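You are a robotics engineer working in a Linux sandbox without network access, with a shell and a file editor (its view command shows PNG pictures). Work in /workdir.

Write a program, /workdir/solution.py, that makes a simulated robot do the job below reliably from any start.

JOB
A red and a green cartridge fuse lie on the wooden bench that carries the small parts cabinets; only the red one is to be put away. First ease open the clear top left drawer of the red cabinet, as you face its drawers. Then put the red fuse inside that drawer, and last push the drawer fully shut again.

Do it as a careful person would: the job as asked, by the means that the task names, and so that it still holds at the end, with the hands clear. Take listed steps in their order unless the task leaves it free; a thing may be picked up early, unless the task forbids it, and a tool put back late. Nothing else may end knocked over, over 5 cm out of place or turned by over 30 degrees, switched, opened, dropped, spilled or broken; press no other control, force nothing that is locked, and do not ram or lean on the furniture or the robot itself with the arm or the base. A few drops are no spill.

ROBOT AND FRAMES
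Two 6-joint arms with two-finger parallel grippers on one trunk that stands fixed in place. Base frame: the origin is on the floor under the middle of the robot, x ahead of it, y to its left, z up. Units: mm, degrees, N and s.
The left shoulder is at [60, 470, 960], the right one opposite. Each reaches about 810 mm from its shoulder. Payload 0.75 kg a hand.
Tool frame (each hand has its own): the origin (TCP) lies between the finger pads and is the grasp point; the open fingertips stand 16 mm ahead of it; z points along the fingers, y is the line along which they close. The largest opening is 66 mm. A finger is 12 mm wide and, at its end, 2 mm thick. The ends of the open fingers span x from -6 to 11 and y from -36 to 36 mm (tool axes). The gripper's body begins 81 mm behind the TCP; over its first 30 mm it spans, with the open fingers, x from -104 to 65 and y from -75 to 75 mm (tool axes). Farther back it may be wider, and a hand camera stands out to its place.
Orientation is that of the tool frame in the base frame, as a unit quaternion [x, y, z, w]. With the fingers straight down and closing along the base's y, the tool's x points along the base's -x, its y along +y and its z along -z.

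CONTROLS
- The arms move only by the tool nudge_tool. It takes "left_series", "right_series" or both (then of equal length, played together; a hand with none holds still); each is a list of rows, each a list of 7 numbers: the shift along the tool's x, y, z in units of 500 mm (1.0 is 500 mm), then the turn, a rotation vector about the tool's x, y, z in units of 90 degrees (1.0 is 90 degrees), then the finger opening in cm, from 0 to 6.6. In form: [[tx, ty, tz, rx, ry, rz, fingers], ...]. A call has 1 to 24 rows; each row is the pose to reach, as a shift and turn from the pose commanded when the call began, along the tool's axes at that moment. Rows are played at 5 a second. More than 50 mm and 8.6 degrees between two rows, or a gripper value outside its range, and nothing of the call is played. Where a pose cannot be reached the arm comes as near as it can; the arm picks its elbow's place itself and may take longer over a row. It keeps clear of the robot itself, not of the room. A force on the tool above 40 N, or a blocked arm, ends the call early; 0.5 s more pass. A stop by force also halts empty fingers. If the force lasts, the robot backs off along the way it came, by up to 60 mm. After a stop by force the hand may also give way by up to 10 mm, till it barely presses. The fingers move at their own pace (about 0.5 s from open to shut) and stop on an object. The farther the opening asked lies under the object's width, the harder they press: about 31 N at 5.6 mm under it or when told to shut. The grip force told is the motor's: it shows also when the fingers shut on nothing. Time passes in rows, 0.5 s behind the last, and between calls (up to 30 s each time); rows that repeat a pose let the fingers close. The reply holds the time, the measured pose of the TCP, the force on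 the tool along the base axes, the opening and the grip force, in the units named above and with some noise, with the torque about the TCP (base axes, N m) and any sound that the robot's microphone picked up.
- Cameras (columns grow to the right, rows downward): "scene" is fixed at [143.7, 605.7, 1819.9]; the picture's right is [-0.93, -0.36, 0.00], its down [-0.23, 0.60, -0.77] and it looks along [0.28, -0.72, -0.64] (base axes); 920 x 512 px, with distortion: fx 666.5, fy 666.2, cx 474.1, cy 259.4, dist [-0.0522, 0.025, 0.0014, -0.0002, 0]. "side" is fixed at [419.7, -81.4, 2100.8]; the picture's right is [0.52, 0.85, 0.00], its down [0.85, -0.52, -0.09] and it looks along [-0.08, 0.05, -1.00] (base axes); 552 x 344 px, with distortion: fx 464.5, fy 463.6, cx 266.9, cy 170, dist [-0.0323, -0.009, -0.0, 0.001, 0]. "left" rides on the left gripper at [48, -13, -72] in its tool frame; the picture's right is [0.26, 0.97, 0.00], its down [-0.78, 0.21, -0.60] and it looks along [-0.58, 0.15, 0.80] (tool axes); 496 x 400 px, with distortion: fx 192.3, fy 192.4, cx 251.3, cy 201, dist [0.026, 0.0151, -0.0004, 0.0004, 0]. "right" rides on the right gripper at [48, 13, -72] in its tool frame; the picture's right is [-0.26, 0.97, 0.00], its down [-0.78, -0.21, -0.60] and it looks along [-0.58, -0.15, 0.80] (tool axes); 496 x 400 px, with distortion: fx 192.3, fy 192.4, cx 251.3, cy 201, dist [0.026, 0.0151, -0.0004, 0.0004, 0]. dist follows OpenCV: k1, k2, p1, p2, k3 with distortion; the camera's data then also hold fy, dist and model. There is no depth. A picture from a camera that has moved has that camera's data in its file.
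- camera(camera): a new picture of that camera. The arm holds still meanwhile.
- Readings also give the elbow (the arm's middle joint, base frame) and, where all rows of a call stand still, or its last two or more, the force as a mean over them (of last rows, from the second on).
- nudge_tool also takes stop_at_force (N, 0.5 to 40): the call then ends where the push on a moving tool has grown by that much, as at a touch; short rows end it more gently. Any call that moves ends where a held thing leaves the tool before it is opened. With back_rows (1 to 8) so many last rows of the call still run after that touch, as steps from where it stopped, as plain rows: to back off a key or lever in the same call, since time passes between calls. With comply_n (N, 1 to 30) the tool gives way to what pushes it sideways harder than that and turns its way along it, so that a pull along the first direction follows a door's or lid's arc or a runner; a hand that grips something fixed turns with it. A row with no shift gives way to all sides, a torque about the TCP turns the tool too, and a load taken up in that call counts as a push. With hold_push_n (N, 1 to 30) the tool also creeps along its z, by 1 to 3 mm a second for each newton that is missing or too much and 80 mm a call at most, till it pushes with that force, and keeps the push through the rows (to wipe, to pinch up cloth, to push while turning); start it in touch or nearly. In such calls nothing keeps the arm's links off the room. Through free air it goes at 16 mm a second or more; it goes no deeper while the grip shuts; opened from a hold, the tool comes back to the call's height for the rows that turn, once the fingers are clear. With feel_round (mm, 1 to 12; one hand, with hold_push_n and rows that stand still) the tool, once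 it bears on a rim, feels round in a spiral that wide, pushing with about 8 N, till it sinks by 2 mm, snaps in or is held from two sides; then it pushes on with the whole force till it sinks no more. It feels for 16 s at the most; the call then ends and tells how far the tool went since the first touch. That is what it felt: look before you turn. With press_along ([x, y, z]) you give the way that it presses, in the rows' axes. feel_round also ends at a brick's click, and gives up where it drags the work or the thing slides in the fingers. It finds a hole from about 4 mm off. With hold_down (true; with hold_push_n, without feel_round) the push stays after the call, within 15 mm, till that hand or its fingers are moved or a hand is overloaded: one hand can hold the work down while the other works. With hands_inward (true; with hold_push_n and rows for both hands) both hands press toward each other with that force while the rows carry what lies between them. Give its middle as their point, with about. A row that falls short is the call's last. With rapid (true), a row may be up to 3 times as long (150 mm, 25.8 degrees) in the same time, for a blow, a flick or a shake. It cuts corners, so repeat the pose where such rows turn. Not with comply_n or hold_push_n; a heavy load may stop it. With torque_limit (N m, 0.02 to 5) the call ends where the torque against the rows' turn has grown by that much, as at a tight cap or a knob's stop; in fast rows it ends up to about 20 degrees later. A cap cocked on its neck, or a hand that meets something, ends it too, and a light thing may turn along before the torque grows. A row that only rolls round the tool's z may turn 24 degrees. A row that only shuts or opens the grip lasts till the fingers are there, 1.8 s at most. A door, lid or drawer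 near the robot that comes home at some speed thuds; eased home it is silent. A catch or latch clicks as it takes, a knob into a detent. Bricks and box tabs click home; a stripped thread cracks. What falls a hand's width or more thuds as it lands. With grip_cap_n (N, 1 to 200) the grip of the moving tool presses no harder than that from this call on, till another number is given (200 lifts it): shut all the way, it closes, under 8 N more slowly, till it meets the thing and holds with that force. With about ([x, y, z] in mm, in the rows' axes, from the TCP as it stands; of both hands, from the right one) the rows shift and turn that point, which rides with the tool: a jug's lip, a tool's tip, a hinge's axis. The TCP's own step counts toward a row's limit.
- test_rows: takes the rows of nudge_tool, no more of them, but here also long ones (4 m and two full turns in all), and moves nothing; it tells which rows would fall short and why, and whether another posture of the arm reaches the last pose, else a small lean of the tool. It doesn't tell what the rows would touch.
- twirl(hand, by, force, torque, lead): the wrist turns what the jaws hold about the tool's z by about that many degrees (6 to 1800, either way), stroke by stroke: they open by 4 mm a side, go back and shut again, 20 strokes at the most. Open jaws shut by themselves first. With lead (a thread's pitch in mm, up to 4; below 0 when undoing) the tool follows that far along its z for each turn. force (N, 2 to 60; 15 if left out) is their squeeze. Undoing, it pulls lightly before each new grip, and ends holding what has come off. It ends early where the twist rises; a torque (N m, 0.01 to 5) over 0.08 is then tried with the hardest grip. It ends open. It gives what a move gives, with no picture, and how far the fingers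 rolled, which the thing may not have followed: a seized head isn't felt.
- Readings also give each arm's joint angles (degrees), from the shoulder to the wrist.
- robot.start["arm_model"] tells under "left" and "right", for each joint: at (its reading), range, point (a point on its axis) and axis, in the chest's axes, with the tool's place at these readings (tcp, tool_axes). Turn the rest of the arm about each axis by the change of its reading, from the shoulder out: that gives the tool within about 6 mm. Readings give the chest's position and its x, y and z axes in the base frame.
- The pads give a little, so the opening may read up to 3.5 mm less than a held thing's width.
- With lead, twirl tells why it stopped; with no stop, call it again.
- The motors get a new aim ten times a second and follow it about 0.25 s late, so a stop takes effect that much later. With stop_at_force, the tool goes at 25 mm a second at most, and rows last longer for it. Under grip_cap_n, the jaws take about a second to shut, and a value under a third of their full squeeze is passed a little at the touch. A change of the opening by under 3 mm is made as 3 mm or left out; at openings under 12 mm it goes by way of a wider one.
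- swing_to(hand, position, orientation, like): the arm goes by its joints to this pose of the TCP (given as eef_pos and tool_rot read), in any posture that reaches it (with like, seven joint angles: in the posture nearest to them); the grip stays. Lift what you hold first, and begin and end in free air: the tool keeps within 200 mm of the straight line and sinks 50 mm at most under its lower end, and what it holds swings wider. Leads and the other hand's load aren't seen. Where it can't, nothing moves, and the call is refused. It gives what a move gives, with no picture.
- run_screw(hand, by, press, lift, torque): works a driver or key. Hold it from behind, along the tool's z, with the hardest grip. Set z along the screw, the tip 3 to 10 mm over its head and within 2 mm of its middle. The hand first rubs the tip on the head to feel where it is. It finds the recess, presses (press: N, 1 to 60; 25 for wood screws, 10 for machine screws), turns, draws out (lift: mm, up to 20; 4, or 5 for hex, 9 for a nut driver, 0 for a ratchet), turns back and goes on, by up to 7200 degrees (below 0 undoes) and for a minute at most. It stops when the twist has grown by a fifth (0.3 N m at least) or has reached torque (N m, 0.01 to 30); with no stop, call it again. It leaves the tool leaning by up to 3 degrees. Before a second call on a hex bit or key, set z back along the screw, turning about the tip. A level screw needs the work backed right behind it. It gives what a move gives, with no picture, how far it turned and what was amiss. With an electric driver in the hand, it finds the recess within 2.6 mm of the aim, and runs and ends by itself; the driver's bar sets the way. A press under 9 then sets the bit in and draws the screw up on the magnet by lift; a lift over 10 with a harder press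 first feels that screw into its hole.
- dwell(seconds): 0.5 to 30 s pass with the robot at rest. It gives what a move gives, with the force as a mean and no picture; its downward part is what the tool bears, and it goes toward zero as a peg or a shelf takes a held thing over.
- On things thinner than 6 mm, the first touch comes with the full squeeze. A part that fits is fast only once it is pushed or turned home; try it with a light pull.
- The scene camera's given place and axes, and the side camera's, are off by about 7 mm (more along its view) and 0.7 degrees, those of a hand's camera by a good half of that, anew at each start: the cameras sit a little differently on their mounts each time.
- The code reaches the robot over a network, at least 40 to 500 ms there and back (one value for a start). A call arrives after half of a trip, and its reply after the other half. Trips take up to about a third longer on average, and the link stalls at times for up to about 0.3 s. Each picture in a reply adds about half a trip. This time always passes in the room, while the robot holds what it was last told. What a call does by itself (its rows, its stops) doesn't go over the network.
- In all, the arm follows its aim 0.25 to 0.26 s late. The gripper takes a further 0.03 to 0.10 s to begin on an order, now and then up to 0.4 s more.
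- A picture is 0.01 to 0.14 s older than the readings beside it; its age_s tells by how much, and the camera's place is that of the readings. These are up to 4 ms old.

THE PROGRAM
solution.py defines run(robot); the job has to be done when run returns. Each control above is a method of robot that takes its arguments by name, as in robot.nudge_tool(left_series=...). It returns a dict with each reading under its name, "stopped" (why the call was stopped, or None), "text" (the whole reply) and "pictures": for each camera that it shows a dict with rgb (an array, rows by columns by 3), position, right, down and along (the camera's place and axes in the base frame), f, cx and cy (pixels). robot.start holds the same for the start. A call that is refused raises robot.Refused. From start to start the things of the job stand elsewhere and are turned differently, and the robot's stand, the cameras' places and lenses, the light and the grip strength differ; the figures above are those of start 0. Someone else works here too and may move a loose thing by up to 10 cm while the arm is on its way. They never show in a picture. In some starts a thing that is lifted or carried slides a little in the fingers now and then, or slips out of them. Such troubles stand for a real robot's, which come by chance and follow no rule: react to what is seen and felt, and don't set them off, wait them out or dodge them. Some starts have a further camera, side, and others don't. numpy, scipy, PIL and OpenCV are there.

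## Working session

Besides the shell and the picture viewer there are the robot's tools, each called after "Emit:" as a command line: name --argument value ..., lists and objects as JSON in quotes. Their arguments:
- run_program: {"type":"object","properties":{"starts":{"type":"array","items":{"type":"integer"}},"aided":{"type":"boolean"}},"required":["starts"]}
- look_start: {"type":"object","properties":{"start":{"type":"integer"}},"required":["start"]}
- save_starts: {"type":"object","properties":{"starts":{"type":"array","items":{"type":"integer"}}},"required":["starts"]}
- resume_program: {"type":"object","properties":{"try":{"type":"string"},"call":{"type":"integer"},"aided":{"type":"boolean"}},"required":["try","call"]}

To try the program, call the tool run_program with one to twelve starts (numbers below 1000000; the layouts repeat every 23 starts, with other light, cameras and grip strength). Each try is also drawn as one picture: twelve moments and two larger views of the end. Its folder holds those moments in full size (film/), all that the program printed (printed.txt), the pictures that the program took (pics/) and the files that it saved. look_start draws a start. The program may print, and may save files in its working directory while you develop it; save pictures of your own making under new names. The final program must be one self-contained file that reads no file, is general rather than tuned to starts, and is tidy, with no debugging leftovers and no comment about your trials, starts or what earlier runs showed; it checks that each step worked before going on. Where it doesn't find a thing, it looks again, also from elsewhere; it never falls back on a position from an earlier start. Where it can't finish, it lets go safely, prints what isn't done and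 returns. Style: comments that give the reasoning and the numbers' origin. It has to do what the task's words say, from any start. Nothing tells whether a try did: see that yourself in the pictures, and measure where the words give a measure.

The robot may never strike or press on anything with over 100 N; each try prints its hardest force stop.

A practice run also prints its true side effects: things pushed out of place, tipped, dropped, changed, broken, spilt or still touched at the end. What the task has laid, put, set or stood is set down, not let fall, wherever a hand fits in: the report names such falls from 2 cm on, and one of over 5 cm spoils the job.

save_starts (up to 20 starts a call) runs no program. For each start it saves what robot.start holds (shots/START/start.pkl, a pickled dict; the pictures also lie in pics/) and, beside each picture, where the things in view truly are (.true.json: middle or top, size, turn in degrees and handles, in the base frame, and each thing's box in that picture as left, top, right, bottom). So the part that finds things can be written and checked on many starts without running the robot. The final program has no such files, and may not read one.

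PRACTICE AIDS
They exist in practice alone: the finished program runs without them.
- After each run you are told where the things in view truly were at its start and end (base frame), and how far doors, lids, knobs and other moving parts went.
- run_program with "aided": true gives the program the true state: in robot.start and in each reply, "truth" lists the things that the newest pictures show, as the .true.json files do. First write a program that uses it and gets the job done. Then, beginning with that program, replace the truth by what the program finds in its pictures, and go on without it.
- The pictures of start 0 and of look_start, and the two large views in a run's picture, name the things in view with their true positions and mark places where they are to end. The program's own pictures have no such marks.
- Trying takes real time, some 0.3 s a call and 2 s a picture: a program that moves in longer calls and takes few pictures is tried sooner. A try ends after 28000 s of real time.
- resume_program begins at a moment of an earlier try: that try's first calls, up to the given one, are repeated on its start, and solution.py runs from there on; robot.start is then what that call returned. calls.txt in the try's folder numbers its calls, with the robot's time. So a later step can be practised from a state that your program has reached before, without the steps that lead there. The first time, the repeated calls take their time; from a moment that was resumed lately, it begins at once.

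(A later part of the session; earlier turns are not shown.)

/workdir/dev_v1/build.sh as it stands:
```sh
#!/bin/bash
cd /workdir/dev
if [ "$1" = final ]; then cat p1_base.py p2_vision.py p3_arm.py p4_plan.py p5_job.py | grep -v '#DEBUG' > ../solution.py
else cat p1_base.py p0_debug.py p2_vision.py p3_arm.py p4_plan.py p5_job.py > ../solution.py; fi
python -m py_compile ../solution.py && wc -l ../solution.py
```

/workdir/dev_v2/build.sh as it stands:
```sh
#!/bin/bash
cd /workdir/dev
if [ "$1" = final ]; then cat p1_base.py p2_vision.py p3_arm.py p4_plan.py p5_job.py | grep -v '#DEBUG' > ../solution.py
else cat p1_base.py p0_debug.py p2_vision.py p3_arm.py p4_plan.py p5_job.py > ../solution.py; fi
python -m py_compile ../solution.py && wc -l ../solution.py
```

```bash
cd /workdir/dev; cat p4_plan.py
```

```text
# ---------------------------------------------------------------- planning

PICK_OPENING = 38.0     # 10 mm of play a side round the fuse's 18 mm body
DROP_OPENING = 23.0     # the drawer is only 83 mm wide, and the fingers' roots add 52
PICK_LEAN = 38 * DEG    # the wrist can't reach the drawer with much less, and with much
                        # more the hand's rail meets the drawer's rim
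PICK_AHEAD = 10.0       # a fuse held beyond its middle hangs lower when the hand leans more;
                        # this leaves the fingers 7 mm short of the cap
HOVER = 42.0            # this far back from a grasp the tips clear any fuse by 15 mm
# A fuse in the tool frame, as the grasp for the drawer holds it.
HELD_AXIS = np.array([np.cos(PICK_LEAN), 0, np.sin(PICK_LEAN)])
USUAL_HOLD = Fuse([3, 0, 7] - PICK_AHEAD * HELD_AXIS, HELD_AXIS)


def back_off(stance, distance):
    """Stances that far back along the way in: halfway between up and along the fingers."""
    return shifted(stance, distance * unit([0, 0, 1] - pose_at(stance)[1][..., 2]))


def grasp_at(middle, heading, lean, roll):
    """Stances with the fingers round a lying fuse's point and their tips on the bench."""
    angles = np.stack(np.broadcast_arrays(heading, lean, roll), -1)
    axes = pose_at(np.concatenate([0 * angles, angles], -1))[1]
    slope = np.abs(axes[..., 2, :])
    # The lowest corner of the tips is 5 mm to the side in x and 10.5 mm in y.
    bite = (FUSE_RADIUS - 5 * slope[..., 0] - 10.5 * slope[..., 1]) / np.maximum(slope[..., 2], 0.1)
    between = TIP - bite[..., None] * [0, 0, 1]
    return np.concatenate([middle - apply(axes, between), angles], -1)


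def bench_cost(arm, stances, balls):
    """The cost of coming down to stances at the bench, and whether they can be done."""
    q, strain = arm.joints(np.stack([back_off(stances, d) for d in (0, 28, 56)], -2))
    gaps = arm.gaps(q, balls, landing=True).min(-2)
    strain = strain.max(-1)
    cost = crowding(gaps, 20) + 50 * strain ** 2 + (lack(q[..., 0, 2], STEADY_BEND) / DEG) ** 2
    return cost, (gaps.min(-1) > 7) & (strain < 2)


def detour(arm, stances):
    """A small cost for turning the joints, so that of like plans the nearest is kept."""
    return 20 * np.abs(arm.joints(stances)[0] - arm.reading).sum(-1)


def plan_upright_grasp(arm, fuse, balls):
    """Leaning back by a right angle, the hand gets its usual hold on an upright fuse."""
    angles = lattice((0, 355, 72), (-6, 6, 3), (0, 0, 1)) * DEG + [0, PICK_LEAN - 90 * DEG, 0]
    axes = pose_at(np.c_[0 * angles, angles])[1]
    stances = np.c_[fuse.middle - axes @ USUAL_HOLD.middle, angles]
    cost, possible = bench_cost(arm, stances, balls)
    cost = np.where(possible, cost + detour(arm, stances), np.inf)
    return (stances[cost.argmin()], cost.min()) if possible.any() else None


def plan_grasp(arm, fuse, for_drawer):
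    """The best grasp of a fuse on the bench as (stance, cost), or None.

    For the drawer the fuse must sit squarely in the leaning hand. Just to shift it on
    the bench, the hand may be rolled or askew and may hold it off its middle.
    """
    balls = hand_balls(arm.name, PICK_OPENING, 24)
    if fuse.upright:
        return plan_upright_grasp(arm, fuse, balls)
    wanted = np.array([0, PICK_LEAN, 0, PICK_AHEAD] if for_drawer else [0, 20 * DEG, 0, 0])
    allowed = np.array([4 * DEG, 12 * DEG, 12 * DEG, 5] if for_drawer else
                       [30 * DEG, 55 * DEG, 36 * DEG, 20])

    def judge(grasps):
        heading, lean, roll, shift = grasps.T
        ahead = shift * np.sign(np.cos(heading - fuse.yaw))
        stances = grasp_at(fuse.middle + ahead[:, None] * fuse.axis, heading, lean, roll)
        askew = (heading - fuse.yaw + np.pi / 2) % np.pi - np.pi / 2
        off = np.abs(np.c_[askew, lean, roll, shift] - wanted) / allowed
        cost, possible = bench_cost(arm, stances, balls)
        cost += (150 * off ** 2 + 1e5 * lack(-off, -0.9) ** 2).sum(1)
        return stances, cost + detour(arm, stances), possible & (off.max(1) < 1)

    found = []
    for heading in (fuse.yaw, fuse.yaw + np.pi):
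        best = search(lambda grasps, _: -judge(grasps)[1], wanted + [heading, 0, 0, 0], allowed / 2,
                      ((400, 1.0), (200, 0.4), (150, 0.15), (100, 0.05)), keep=8)[0]
        stances, cost, possible = judge(best[None])
        if possible[0]:
            found.append((stances[0], cost[0]))
    return min(found, key=lambda plan: plan[1], default=None)


def plan_lookout(arm, grasp):
    """A roomy stance near a grasp, with its spot and many drawers in the camera's view."""
    balls = arm.shape(PICK_OPENING, 32)
    points = np.r_[[grasp[:3]], BOTH_OUTLINES[0][::7]]
    steps = np.array([30, 30, 25, 8 * DEG, 8 * DEG, 8 * DEG])

    def score(stances, _):
        q, strain = arm.joints(stances)
        tcp, axes = pose_at(stances)
        local = (points - (tcp + axes @ arm.lens)[:, None]) @ (axes @ arm.lens_axes)
        depth = np.maximum(local[..., 2], 1)
        right, down = local[..., 0] / depth, local[..., 1] / depth
        # The fingers leave the picture free from its top down to 17 degrees over its axis.
        free = (np.abs(right) < 1.2) & (down > -0.98) & (down < -0.3) & (depth < 380)
        cost = crowding(arm.gaps(q, balls), 45) + 50 * strain ** 2 + 10 * lack(free.sum(1), 20)
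        cost += 400 * right[:, 0] ** 2 + 3000 * (down[:, 0] + 0.5) ** 2
        cost += 0.02 * (depth[:, 0] - 220) ** 2 + 6 * (((stances - grasp) / steps)[:, 3:] ** 2).sum(1)
        return -cost - 300 * np.abs(q[:, 5] - arm.joints(grasp)[0][5])

    return search(score, back_off(grasp, 130), steps,
                  ((400, 1.2), (300, 0.7), (200, 0.4), (200, 0.2)), keep=8)[0]


def resting(held, middle, angles, floor):
    """Stances that bring a held fuse's middle over (x, y) and it or the tips onto a floor.

    Also returns how far the fuse's middle has yet to sink when it is let go there.
    """
    axes = pose_at(np.c_[0 * angles, angles])[1]
    tips = np.array([[x, y, TIP[2], 0] for x in (-2, 8) for y in (-11, 11)])
    low = np.r_[held.balls(), tips]
    z = floor - (axes[:, 2] @ low[:, :3].T - low[:, 3]).min(1)
    offset = axes @ held.middle
    return (np.c_[middle - offset[:, :2], z, angles], z + offset[:, 2] - floor - FUSE_RADIUS)


def plan_spot(arm, grasp, placer):
    """Where arm should lay its fuse down so that placer can grasp it for the drawer.

    The hand leans so that the fuse is level, and is rolled as it was in the grasp.
    Failing any other spot, the fuse goes back to where it was taken from.
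    """
    tilt = np.arctan(arm.held.axis[2] / arm.held.axis[0]), grasp[5]
    balls = arm.shape(PICK_OPENING, 32)
    empty = hand_balls(placer.name, PICK_OPENING, 32)
    here = arm.pose()[0]

    def next_cost(middle, heading):
        point = middle + PICK_AHEAD * turn(2, heading)[..., 0]
        return bench_cost(placer, grasp_at(point, heading, PICK_LEAN, 0.0), empty)[0]

    def judge(spots):
        angles = np.c_[spots[:, 2], np.tile(tilt, (len(spots), 1))]
        stances = resting(arm.held, spots[:, :2], angles, BENCH_Z)[0]
        cost, possible = bench_cost(arm, stances, balls)
        axis = pose_at(stances)[1] @ arm.held.axis
        yaw = np.arctan2(axis[:, 1], axis[:, 0])
        middle = np.c_[spots[:, :2], np.full(len(spots), BENCH_Z + FUSE_RADIUS)]
        # The fuse may come to lie a little turned, so the next grasp must allow for that.
        cost += np.min([next_cost(middle, yaw + end - 15 * DEG) + next_cost(middle, yaw + end + 15 * DEG)
                        for end in (0, np.pi)], 0)
        cost += 0.05 * (spots[:, 0] + 110) ** 2
        cost += 0.1 * np.linalg.norm(spots[:, :2] - here[:2], axis=1)
        cost += 20 * np.abs(arm.joints(stances)[0][:, 5] - arm.reading[5])
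        return stances, cost, possible

    seeds = lattice((-110, -110, 1), (-250, 350, 21), (0, 345 * DEG, 24))
    best = search(lambda spots, _: -judge(spots)[1], seeds, [10, 15, 8 * DEG],
                  ((0, 1.0), (150, 1.0), (100, 0.3)), keep=8)[0]
    stances, _, possible = judge(best[None])
    return stances[0] if possible[0] else grasp


def plan_drawer(arm, held):
    """Stances from the fuse's place in the drawer up into the open, and their cost.

    Returns None where the arm can't set the fuse down there. The arm is nearly at full
    stretch and the fingers nearly fill the drawer, so lean, yaw and roll are traded
    against the gaps, level by level.
    """
    balls = np.r_[hand_balls(arm.name, DROP_OPENING, 5), held.balls()]
    steps = np.array([8, 2, 4, 3 * DEG, 4 * DEG, 2 * DEG])

    def cost_of(stances, wanted):
        q, strain = arm.joints(stances)
        gaps = arm.gaps(q, balls, hollow=True)
        cost = crowding(gaps, wanted) + 10 * crowding(gaps, 1) + 4 * strain ** 2
        return cost + 0.3 * (lack(q[..., 2], STEADY_BEND) / DEG) ** 2, gaps.min(-1), strain

    def lowest(guesses):
        stances, fall = resting(held, guesses[:, :2], guesses[:, 3:], DRAWER_FLOOR)
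        height = np.abs(guesses[:, 2]) + 1
        stances[:, 2] += height
        cost, gap, strain = cost_of(stances, 7)
        fall += height
        return stances, cost + 0.25 * fall ** 2 + 12 * lack(-fall, -14) ** 2, gap, strain, fall

    # A search may get stuck with a finger beyond a wall, so there are three.
    rounds = [(250, scale) for scale in np.geomspace(1.2, 0.05, 7)]
    best = max((search(lambda guesses, _: -lowest(guesses)[1],
                       [-arm.room.travel / 2, 0, height, 0, lean * DEG, 0], steps, rounds, keep=8)
                for height, lean in ((2, 38), (6, 44), (10, 50))), key=lambda found: found[1])[0]
    stance, cost, gap, strain, fall = (part[0] for part in lowest(best[None]))
    debug_plan(arm, stance, cost, gap, strain, fall)  #DEBUG
    if gap < -2.5 or strain > 5 or fall > 30:
        return None
    way = [stance]
    while arm.gaps(arm.joints(way[-1])[0], balls).min() < 14 and len(way) < 10:
        above = shifted(way[-1], [0, 0, 13])

        def score(stances, _):
            return -cost_of(stances, 6 + 2 * len(way))[0] - 4 * (((stances - above) / steps) ** 2).sum(1)

        way.append(search(score, above, steps * [1, 1, 0, 1, 1, 1],
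                          ((150, 0.7), (120, 0.3), (100, 0.1)), keep=6)[0])
    return np.array(way), cost
```

```bash
cd /workdir/dev; cat p5_job.py
```

```text
# ---------------------------------------------------------------- the job

TAB_OPENING = 30.0      # the tips clear the tab by 13 mm and stay within the drawer's front
TAB_PLAY = 2.5          # between the fingertips and the drawer's front, when pinching
LOOK_OPENING = 20.0     # nearly shut fingers hide the least of the picture
PULL = DRAWER_TRAVEL - 4        # the fuse needs all the room, but the stop is not to be hit


def survey_stance(x, y, z, lean=20):
    """The hand leans forward so that its camera sees the bench and the drawers above it."""
    return np.array([x, y, z, np.pi, -lean * DEG, 0])


def cheapest(plans):
    """The index of the best of some plans, each of which is (stances, cost) or None."""
    return np.argmin([plan[1] if plan else np.inf for plan in plans])


class Job:
    def __init__(self, robot):
        self.robot, self.room = robot, Room()
        self.arms = [Arm(robot, name, self.room) for name in ("right", "left")]
        self.fixed = [name for name in ("side", "scene") if name in robot.start["pictures"]]
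        if NO_SIDE: self.fixed = ["scene"]  #DEBUG
        self.awake = []         # the arms that have found their true pose
        self.placer = None      # the arm that works at the drawer
        self.roll = None        # of its hand at the drawer's tab
        self.fuse = None        # the red fuse on the bench, as last seen
        self.grasp = None       # the stance in which it was last picked up
        self.laid = False       # whether it was let go inside the drawer
        self.blocked = False    # whether the hand failed to get down into the drawer
        self.left_to_do = ["open the drawer", "put the red fuse into it", "shut it"]

    def do(self):
        self.find_bench()
        self.choose_placer()
        for task in (self.open_drawer, self.stow_fuse, self.shut_drawer):
            say("==", task.__name__)  #DEBUG
            task()
            self.left_to_do.pop(0)

    def clear_away(self):
        """Lay down what a hand still holds, and bring the arms back to where they began."""
        for arm in self.awake:
            try:
                if arm.held is not None:
                    self.put_on_bench(arm)
                arm.go_home()
            except (Trouble, self.robot.Refused) as why:
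                print("The %s arm is not parked: %s." % (arm.name, why))

    # ------------------------------------------------------------ finding things

    def find_bench(self):
        """Find the red cabinet, roughly in all pictures and then on its grid of drawers."""
        views = [View(self.robot.start["pictures"][name]) for name in self.fixed]
        for aside in (200, 380):
            for arm in self.arms:
                # This pose reaches less far ahead than the hand does at the start.
                arm.opening = LOOK_OPENING
                arm.follow(survey_stance(280, arm.side * aside, 1230), 28)
                view = arm.picture()
                arm.learn_mount(view)
                found = find_cabinet(views + [view])
                say("cabinet", found, "lens", arm.lens - arm.given_lens)  #DEBUG
                if found is not None:
                    arm.set_bench(*found)
                    arm.locate(view)
                    if arm.located:
                        self.awake.append(arm)
                        self.other(arm).set_bench(*self.bench())
                        self.note_fuses(view)
                        return
                    arm.set_bench(np.zeros(3), 0)       # back to the base frame
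                arm.move(arm.home)
        raise Trouble("the red cabinet was not found")

    def bench(self):
        """The bench frame's origin and yaw in the base frame, by the arm that knows best."""
        arm = min(self.awake, key=lambda arm: arm.cov[0, 0])
        yaw = -arm.state[0]
        say("origin", arm.link.shoulder - turn(2, yaw) @ arm.state[6:], round(yaw / DEG, 1))  #DEBUG
        return arm.link.shoulder - turn(2, yaw) @ arm.state[6:], yaw

    def other(self, arm):
        return self.arms[arm is self.arms[0]]

    def use(self, arm):
        """Clear the other arm away; an arm's first task is to find its own true pose."""
        self.other(arm).go_home()
        if arm not in self.awake:
            arm.set_bench(*self.bench())
            self.awake.append(arm)
            arm.opening = LOOK_OPENING
            arm.go(survey_stance(-260, arm.state[7] - arm.side * 270, 105))
            arm.learn_mount(arm.picture())
            self.note_green(arm.fix())

    def note_green(self, view):
        self.room.green = find_on_bench(view, "green") or self.room.green

    def note_fuses(self, view):
        self.note_green(view)
        self.fuse = find_on_bench(view, "red")
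        say("  fuse", self.fuse and (self.fuse.middle, round(self.fuse.yaw / DEG), round(self.fuse.match, 2)), "green", self.room.green and self.room.green.middle)  #DEBUG

    def bench_views(self):
        """Pictures of the bench, from the fixed cameras and then from the hands."""
        origin, yaw = self.bench()
        for name in self.fixed:
            view = View(self.robot.camera(camera=name)["pictures"][name])
            view.place = (view.place - origin) @ turn(2, yaw)
            view.axes = turn(2, -yaw) @ view.axes
            yield view
        for arm in (self.placer, self.other(self.placer)):
            self.use(arm)
            for inward in (450, 300, 150, 0):
                y = arm.state[7] - arm.side * inward
                if BENCH_RIGHT < y < BENCH_LEFT:
                    arm.opening = LOOK_OPENING
                    # With this lean the fingers don't hide the cabinets' foot.
                    arm.go(survey_stance(-260, y, -50, lean=38))
                    yield arm.look()

    def seek_fuse(self):
        """Look on till the red fuse is seen where it can be grasped; returns how, or None."""
        choice = self.fuse and self.choose_grasp()
        if not choice:
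            for view in self.bench_views():
                self.note_fuses(view)
                choice = self.fuse and self.choose_grasp()
                if choice:
                    break
        return choice

    def choose_placer(self):
        """The arm that fits into the open drawer best also opens and shuts it."""
        self.room.travel = PULL
        plans = [plan_drawer(arm, USUAL_HOLD) for arm in self.arms]
        self.room.travel = 0.0
        if not any(plans):
            raise Trouble("neither arm reaches into the drawer")
        self.placer = self.arms[cheapest(plans)]

    # ------------------------------------------------------------ the drawer

    def tab_line(self, *outs):
        """Level stances whose fingertips stand so far before the shut drawer's front."""
        return np.array([[DRAWER_FRONT - TIP[2] - out, 0, 0, 0, 90 * DEG, self.roll] for out in outs])

    def choose_roll(self):
        """One finger goes over the tab and one under it. The camera is on the left, where
        it sees most of the red cabinet, unless a joint is then within 4 degrees of its limit."""
        self.roll = -90 * DEG
        if self.placer.joints(self.tab_line(0, 90, 180))[1].max() > 4:
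            self.roll = 90 * DEG

    def tips_out(self):
        return DRAWER_FRONT - TIP[2] - self.placer.pose()[0][0]

    def slide_to(self, out, pace):
        """Move along the drawer's runners; returns how far out the tips have got."""
        now = self.tips_out()
        outs = np.linspace(now, out, 2 + int(abs(out - now) / 20))[1:]
        self.placer.follow(self.tab_line(*outs), pace, touch=True)
        return self.tips_out()

    def come_to_tab(self):
        """Bring the open fingers squarely in front of the tab."""
        arm = self.placer
        self.use(arm)
        arm.opening = TAB_OPENING
        for _ in range(4):
            self.choose_roll()
            far, near = self.tab_line(self.room.travel + 60, self.room.travel + 28)
            arm.go(far)
            arm.fix()
            within_limits = arm.joints(self.tab_line(0))[1][0] < 7.5
            if within_limits and arm.settle(near, 2.5):
                arm.look()
                if arm.settle(near, 2.0):
                    return
        raise Trouble("the hand can't be brought to the drawer's tab")

    def open_drawer(self):
        """Pinch the tab and pull, at 35 mm a second and over the last 12 mm at 15."""
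        arm = self.placer
        for _ in range(4):
            self.come_to_tab()
            self.slide_to(TAB_PLAY, 7)
            # The tab reads 2.6 mm between the fingers, and nothing reads 0.
            start, travel, pinched = self.tips_out(), 0.0, 1.2 < arm.grip(0) < 6
            if pinched:
                self.slide_to(start + PULL - 12, 7)
                travel = self.slide_to(start + PULL, 3) - start
                pinched = arm.width > 1.2
            say("  travel", start, travel, arm.width)  #DEBUG
            self.room.travel = np.clip(travel, 0, DRAWER_TRAVEL)
            arm.grip(TAB_OPENING)
            self.slide_to(travel + 45, 12)
            if pinched and travel > PULL - 6:
                return
            if travel > 0:
                self.shut_drawer()      # the tab got away; only a shut drawer's place is sure
        raise Trouble("the drawer could not be pulled open")

    def shut_drawer(self):
        """Push the front with both fingertips, at last in small steps, till it stalls."""
        arm = self.placer
        for _ in range(3):
            self.come_to_tab()
            self.slide_to(min(20, self.tips_out()), 7)
            arm.look()
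            stalled = arm.feel(self.tab_line(3.5)[0], [1, 0, 0], 20, 1.2)
            arm.look()
            gap = self.tips_out()
            say("  gap", gap, stalled)  #DEBUG
            self.room.travel = max(gap, 0)
            self.slide_to(self.room.travel + 50, 10)
            if stalled and gap < 5:     # the camera tells the hand's place to 2 or 3 mm
                return
        raise Trouble("the drawer stops %.0f mm short of shut" % self.room.travel)

    # ------------------------------------------------------------ the fuse

    def stow_fuse(self):
        """Bring the fuse into the drawer, by way of a better spot on the bench if need be."""
        self.fuse = None
        debug_test(self)  #DEBUG
        for _ in range(12):
            choice = self.seek_fuse()
            if not choice and self.laid:
                print("The fuse was let go in the drawer, but could not be seen there.")
                return
            if not choice:
                raise Trouble("the red fuse was not seen where a hand can take it")
            arm, grasp, for_drawer = choice
            say("= pick", arm.name, for_drawer, grasp[:3], grasp[3:] / DEG)  #DEBUG
            self.use(arm)
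            if not self.pick(arm, grasp, for_drawer):
                continue
            self.blocked = False
            if for_drawer and self.put_in_drawer(arm):
                return
            if arm.held is not None:
                self.put_on_bench(arm)
                if self.blocked:    # the drawer may have been pushed in unnoticed
                    self.shut_drawer()
                    self.open_drawer()
        raise Trouble("the red fuse could not be brought into the drawer")

    def choose_grasp(self):
        """The arm and grasp for the fuse as it lies, and whether that suits the drawer."""
        plan = plan_grasp(self.placer, self.fuse, True)
        if plan:
            return self.placer, plan[0], True
        plans = [plan_grasp(arm, self.fuse, False) for arm in self.arms]
        best = cheapest(plans)
        return plans[best] and (self.arms[best], plans[best][0], False)

    def pick(self, arm, grasp, for_drawer):
        """Take the fuse off the bench; False where it has to be sought or planned for anew."""
        arm.opening = PICK_OPENING
        arm.go(plan_lookout(arm, grasp))
        # Someone may move the fuse, so it is looked at until the hand is right over it.
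        for look in range(5):
            self.note_fuses(arm.look())
            if self.fuse or look > 0:       # the first look may miss what a nearer one sees
                plan = self.fuse and plan_grasp(arm, self.fuse, for_drawer)
                if not plan:
                    return False
                grasp = plan[0]
                say("  grasp", grasp[:3], grasp[3:] / DEG, round(plan[1]))  #DEBUG
                if arm.miss(back_off(grasp, HOVER)) < 12:
                    break
            arm.go(back_off(grasp, HOVER))
        else:
            return False
        fuse, self.fuse, self.grasp, self.laid = self.fuse, None, grasp, False
        if fuse.upright:
            arm.follow([back_off(grasp, 20), grasp], 6)
        else:
            self.land(arm, grasp)
        # The body reads 16 mm between the fingers, and the caps 19.
        if 12 < arm.grip(0) < 26:
            tcp, axes = arm.pose()
            flat = axes * [1, 0, 1]     # the fingers centre and align the fuse
            arm.held = Fuse((fuse.middle - tcp) @ flat, fuse.axis @ flat)
        else:
            arm.grip(PICK_OPENING)
        say("  gripped", arm.width, arm.pose()[0] - grasp[:3])  #DEBUG
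        return self.rise(arm, grasp)

    def land(self, arm, stance):
        """Come down from the hover until the fingertips, or the fuse, touch the bench."""
        arm.follow(back_off(stance, 26), 8)
        arm.follow([back_off(stance, 12), back_off(stance, 3)], 6, touch=True)
        arm.feel(stance, [0, 0, -1], 18, 2.0)

    def rise(self, arm, stance):
        """Leave the bench and look for the fuse; returns whether it is in the hand."""
        away = np.zeros(3)
        if arm.held is not None:    # a fuse from close to a cabinet must pass its tabs
            tcp, axes = arm.pose()
            foremost = tcp[0] + (arm.held.balls()[:, :3] @ axes[0]).max() + FUSE_RADIUS
            away[0] = -max(foremost + TAB_DEPTH + 8, 0)
        arm.follow([shifted(back_off(stance, distance), share * away)
                    for distance, share in ((8, 0), (24, 1), (56, 1))], 12)
        view = arm.look()
        if not self.check_hold(arm, view):
            self.note_fuses(view)
        return arm.held is not None

    def check_hold(self, arm, view):
        """Whether the fuse is still in the hand; notes how it sits there now."""
        if arm.held is not None:
            seen = find_held(view, arm.held, arm.lens, arm.lens_axes)
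            say("  hold", arm.width, seen and (seen.middle, seen.axis * 57), LAST[-1:])  #DEBUG
            arm.held = seen or arm.held
        return arm.held is not None

    def put_on_bench(self, arm):
        """Lay the held fuse down where the placer can grasp it for the drawer."""
        stance = plan_spot(arm, self.grasp, self.placer)
        say("= relay to", stance[:3], stance[3:] / DEG)  #DEBUG
        arm.go(plan_lookout(arm, stance))
        view = arm.look()
        self.note_green(view)
        if self.check_hold(arm, view):
            # The look may have shown the green fuse, or that the red one has slid.
            stance = plan_spot(arm, self.grasp, self.placer)
            arm.go(back_off(stance, HOVER))
        if arm.held is not None:
            self.land(arm, stance)
            arm.grip(PICK_OPENING)
            self.rise(arm, stance)

    def put_in_drawer(self, arm):
        """Lay the held fuse into the drawer; returns whether it is seen lying there."""
        plan = plan_drawer(arm, arm.held)
        if plan is None:
            return False
        arm.go(plan[0][-1])
        for _ in range(3):
            if arm.held is None or not self.check_hold(arm, arm.fix()):
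                break
            plan = plan_drawer(arm, arm.held)
            if plan is None:
                return False
            self.lower(arm, plan[0])
        return arm.held is None and self.look_into_drawer(arm, plan[0][-1])

    def lower(self, arm, way):
        """Go down a way into the drawer, let go if its end is reached, and come up again."""
        arm.follow(way[-1], 12)
        # With the fuse at the rim there is still room to correct; below it there is none.
        arm.follow(way[-2:1:-1], 8, touch=True)
        planned = arm.held
        if self.check_hold(arm, arm.look()) and np.linalg.norm(arm.held.middle - planned.middle) < 6:
            arm.follow(way[2:0:-1], 5, touch=True)
            arm.sink(way[0])
            say("  down", arm.pose()[0] - way[0][:3])  #DEBUG
            if arm.held is not None and arm.miss(way[0]) < 10:
                arm.grip(DROP_OPENING)
                self.laid = True
            self.blocked = not self.laid
        for _ in range(10):     # a stop must not leave the hand between the walls
            if arm.follow(way[way[:, 2] > min(arm.pose()[0][2], way[-2, 2])], 7, touch=True):
                return
        raise Trouble("the hand is caught in the drawer")

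    def look_into_drawer(self, arm, above):
        """Whether the fuse lies in the drawer; the fingers hide a part from each place."""
        arm.grip(WIDE_OPEN)
        for shift in ((0, 0, 0), (-20, 30 * arm.side, 25), (-35, 0, 10), (-45, -25 * arm.side, 15)):
            if any(shift):
                arm.go(shifted(above, shift))
            lying = find_resting(arm.look(), "red", (-self.room.travel, 0), (-35, 35), DRAWER_FLOOR)
            say("  in drawer", lying and (lying.middle, round(lying.yaw / DEG)), LAST[-1:])  #DEBUG
            if lying:
                return True
        return False


def run(robot):
    VERBOSE[0] = "file"  #DEBUG
    job = Job(robot)
    try:
        job.do()
    except (Trouble, robot.Refused) as why:
        print("Stopped: %s. Not done: %s." % (why, ", ".join(job.left_to_do)))
    job.clear_away()
    pickle.dump(LOG, open("log.pkl", "wb"))  #DEBUG
```

```bash
cd /workdir/dev; ./build.sh; (timeout 3000 python mock.py 0 23 > m1.txt 2>&1 &); cat sum.py; ls ../runs | tail -12
```

```text
1612 ../solution.py
exec(open('common.py').read())
import os,re
np.set_printoptions(precision=1)
for d in sorted(glob.glob('/workdir/runs/%03d_*'%int(sys.argv[1]))):
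    L=pickle.load(open(d+'/log.pkl','rb')) if os.path.exists(d+'/log.pkl') else []
    M=np.array([e['missed'] for e in L if e['kind']=='move' and not e['touch']])
    t=open(d+'/debug.txt').read()
    print('#',os.path.basename(d),'err rms',np.sqrt((M**2).mean(0)) if len(M) else None,'max',abs(M).max(0) if len(M) else None,'grid',[e['n'] for e in L if e['kind']=='look'])
    keep=[l.strip() for l in t.splitlines() if re.match(r'\s*(= pick|= relay|travel|gap|down|gripped|in drawer|hold \S+ None|fuse None|STOPPED)',l)]
    print('   ',' | '.join(re.sub(r'\s+',' ',re.sub(r'(\.\d)\d+',r'\1',k.replace('array','').split(' green')[0]))[:70] for k in keep))
017_start21
017_start5
017_start6
017_start7
017_start9
018_start7
019_start306
019_start308
019_start309
019_start321
019_start329
019_start331
```

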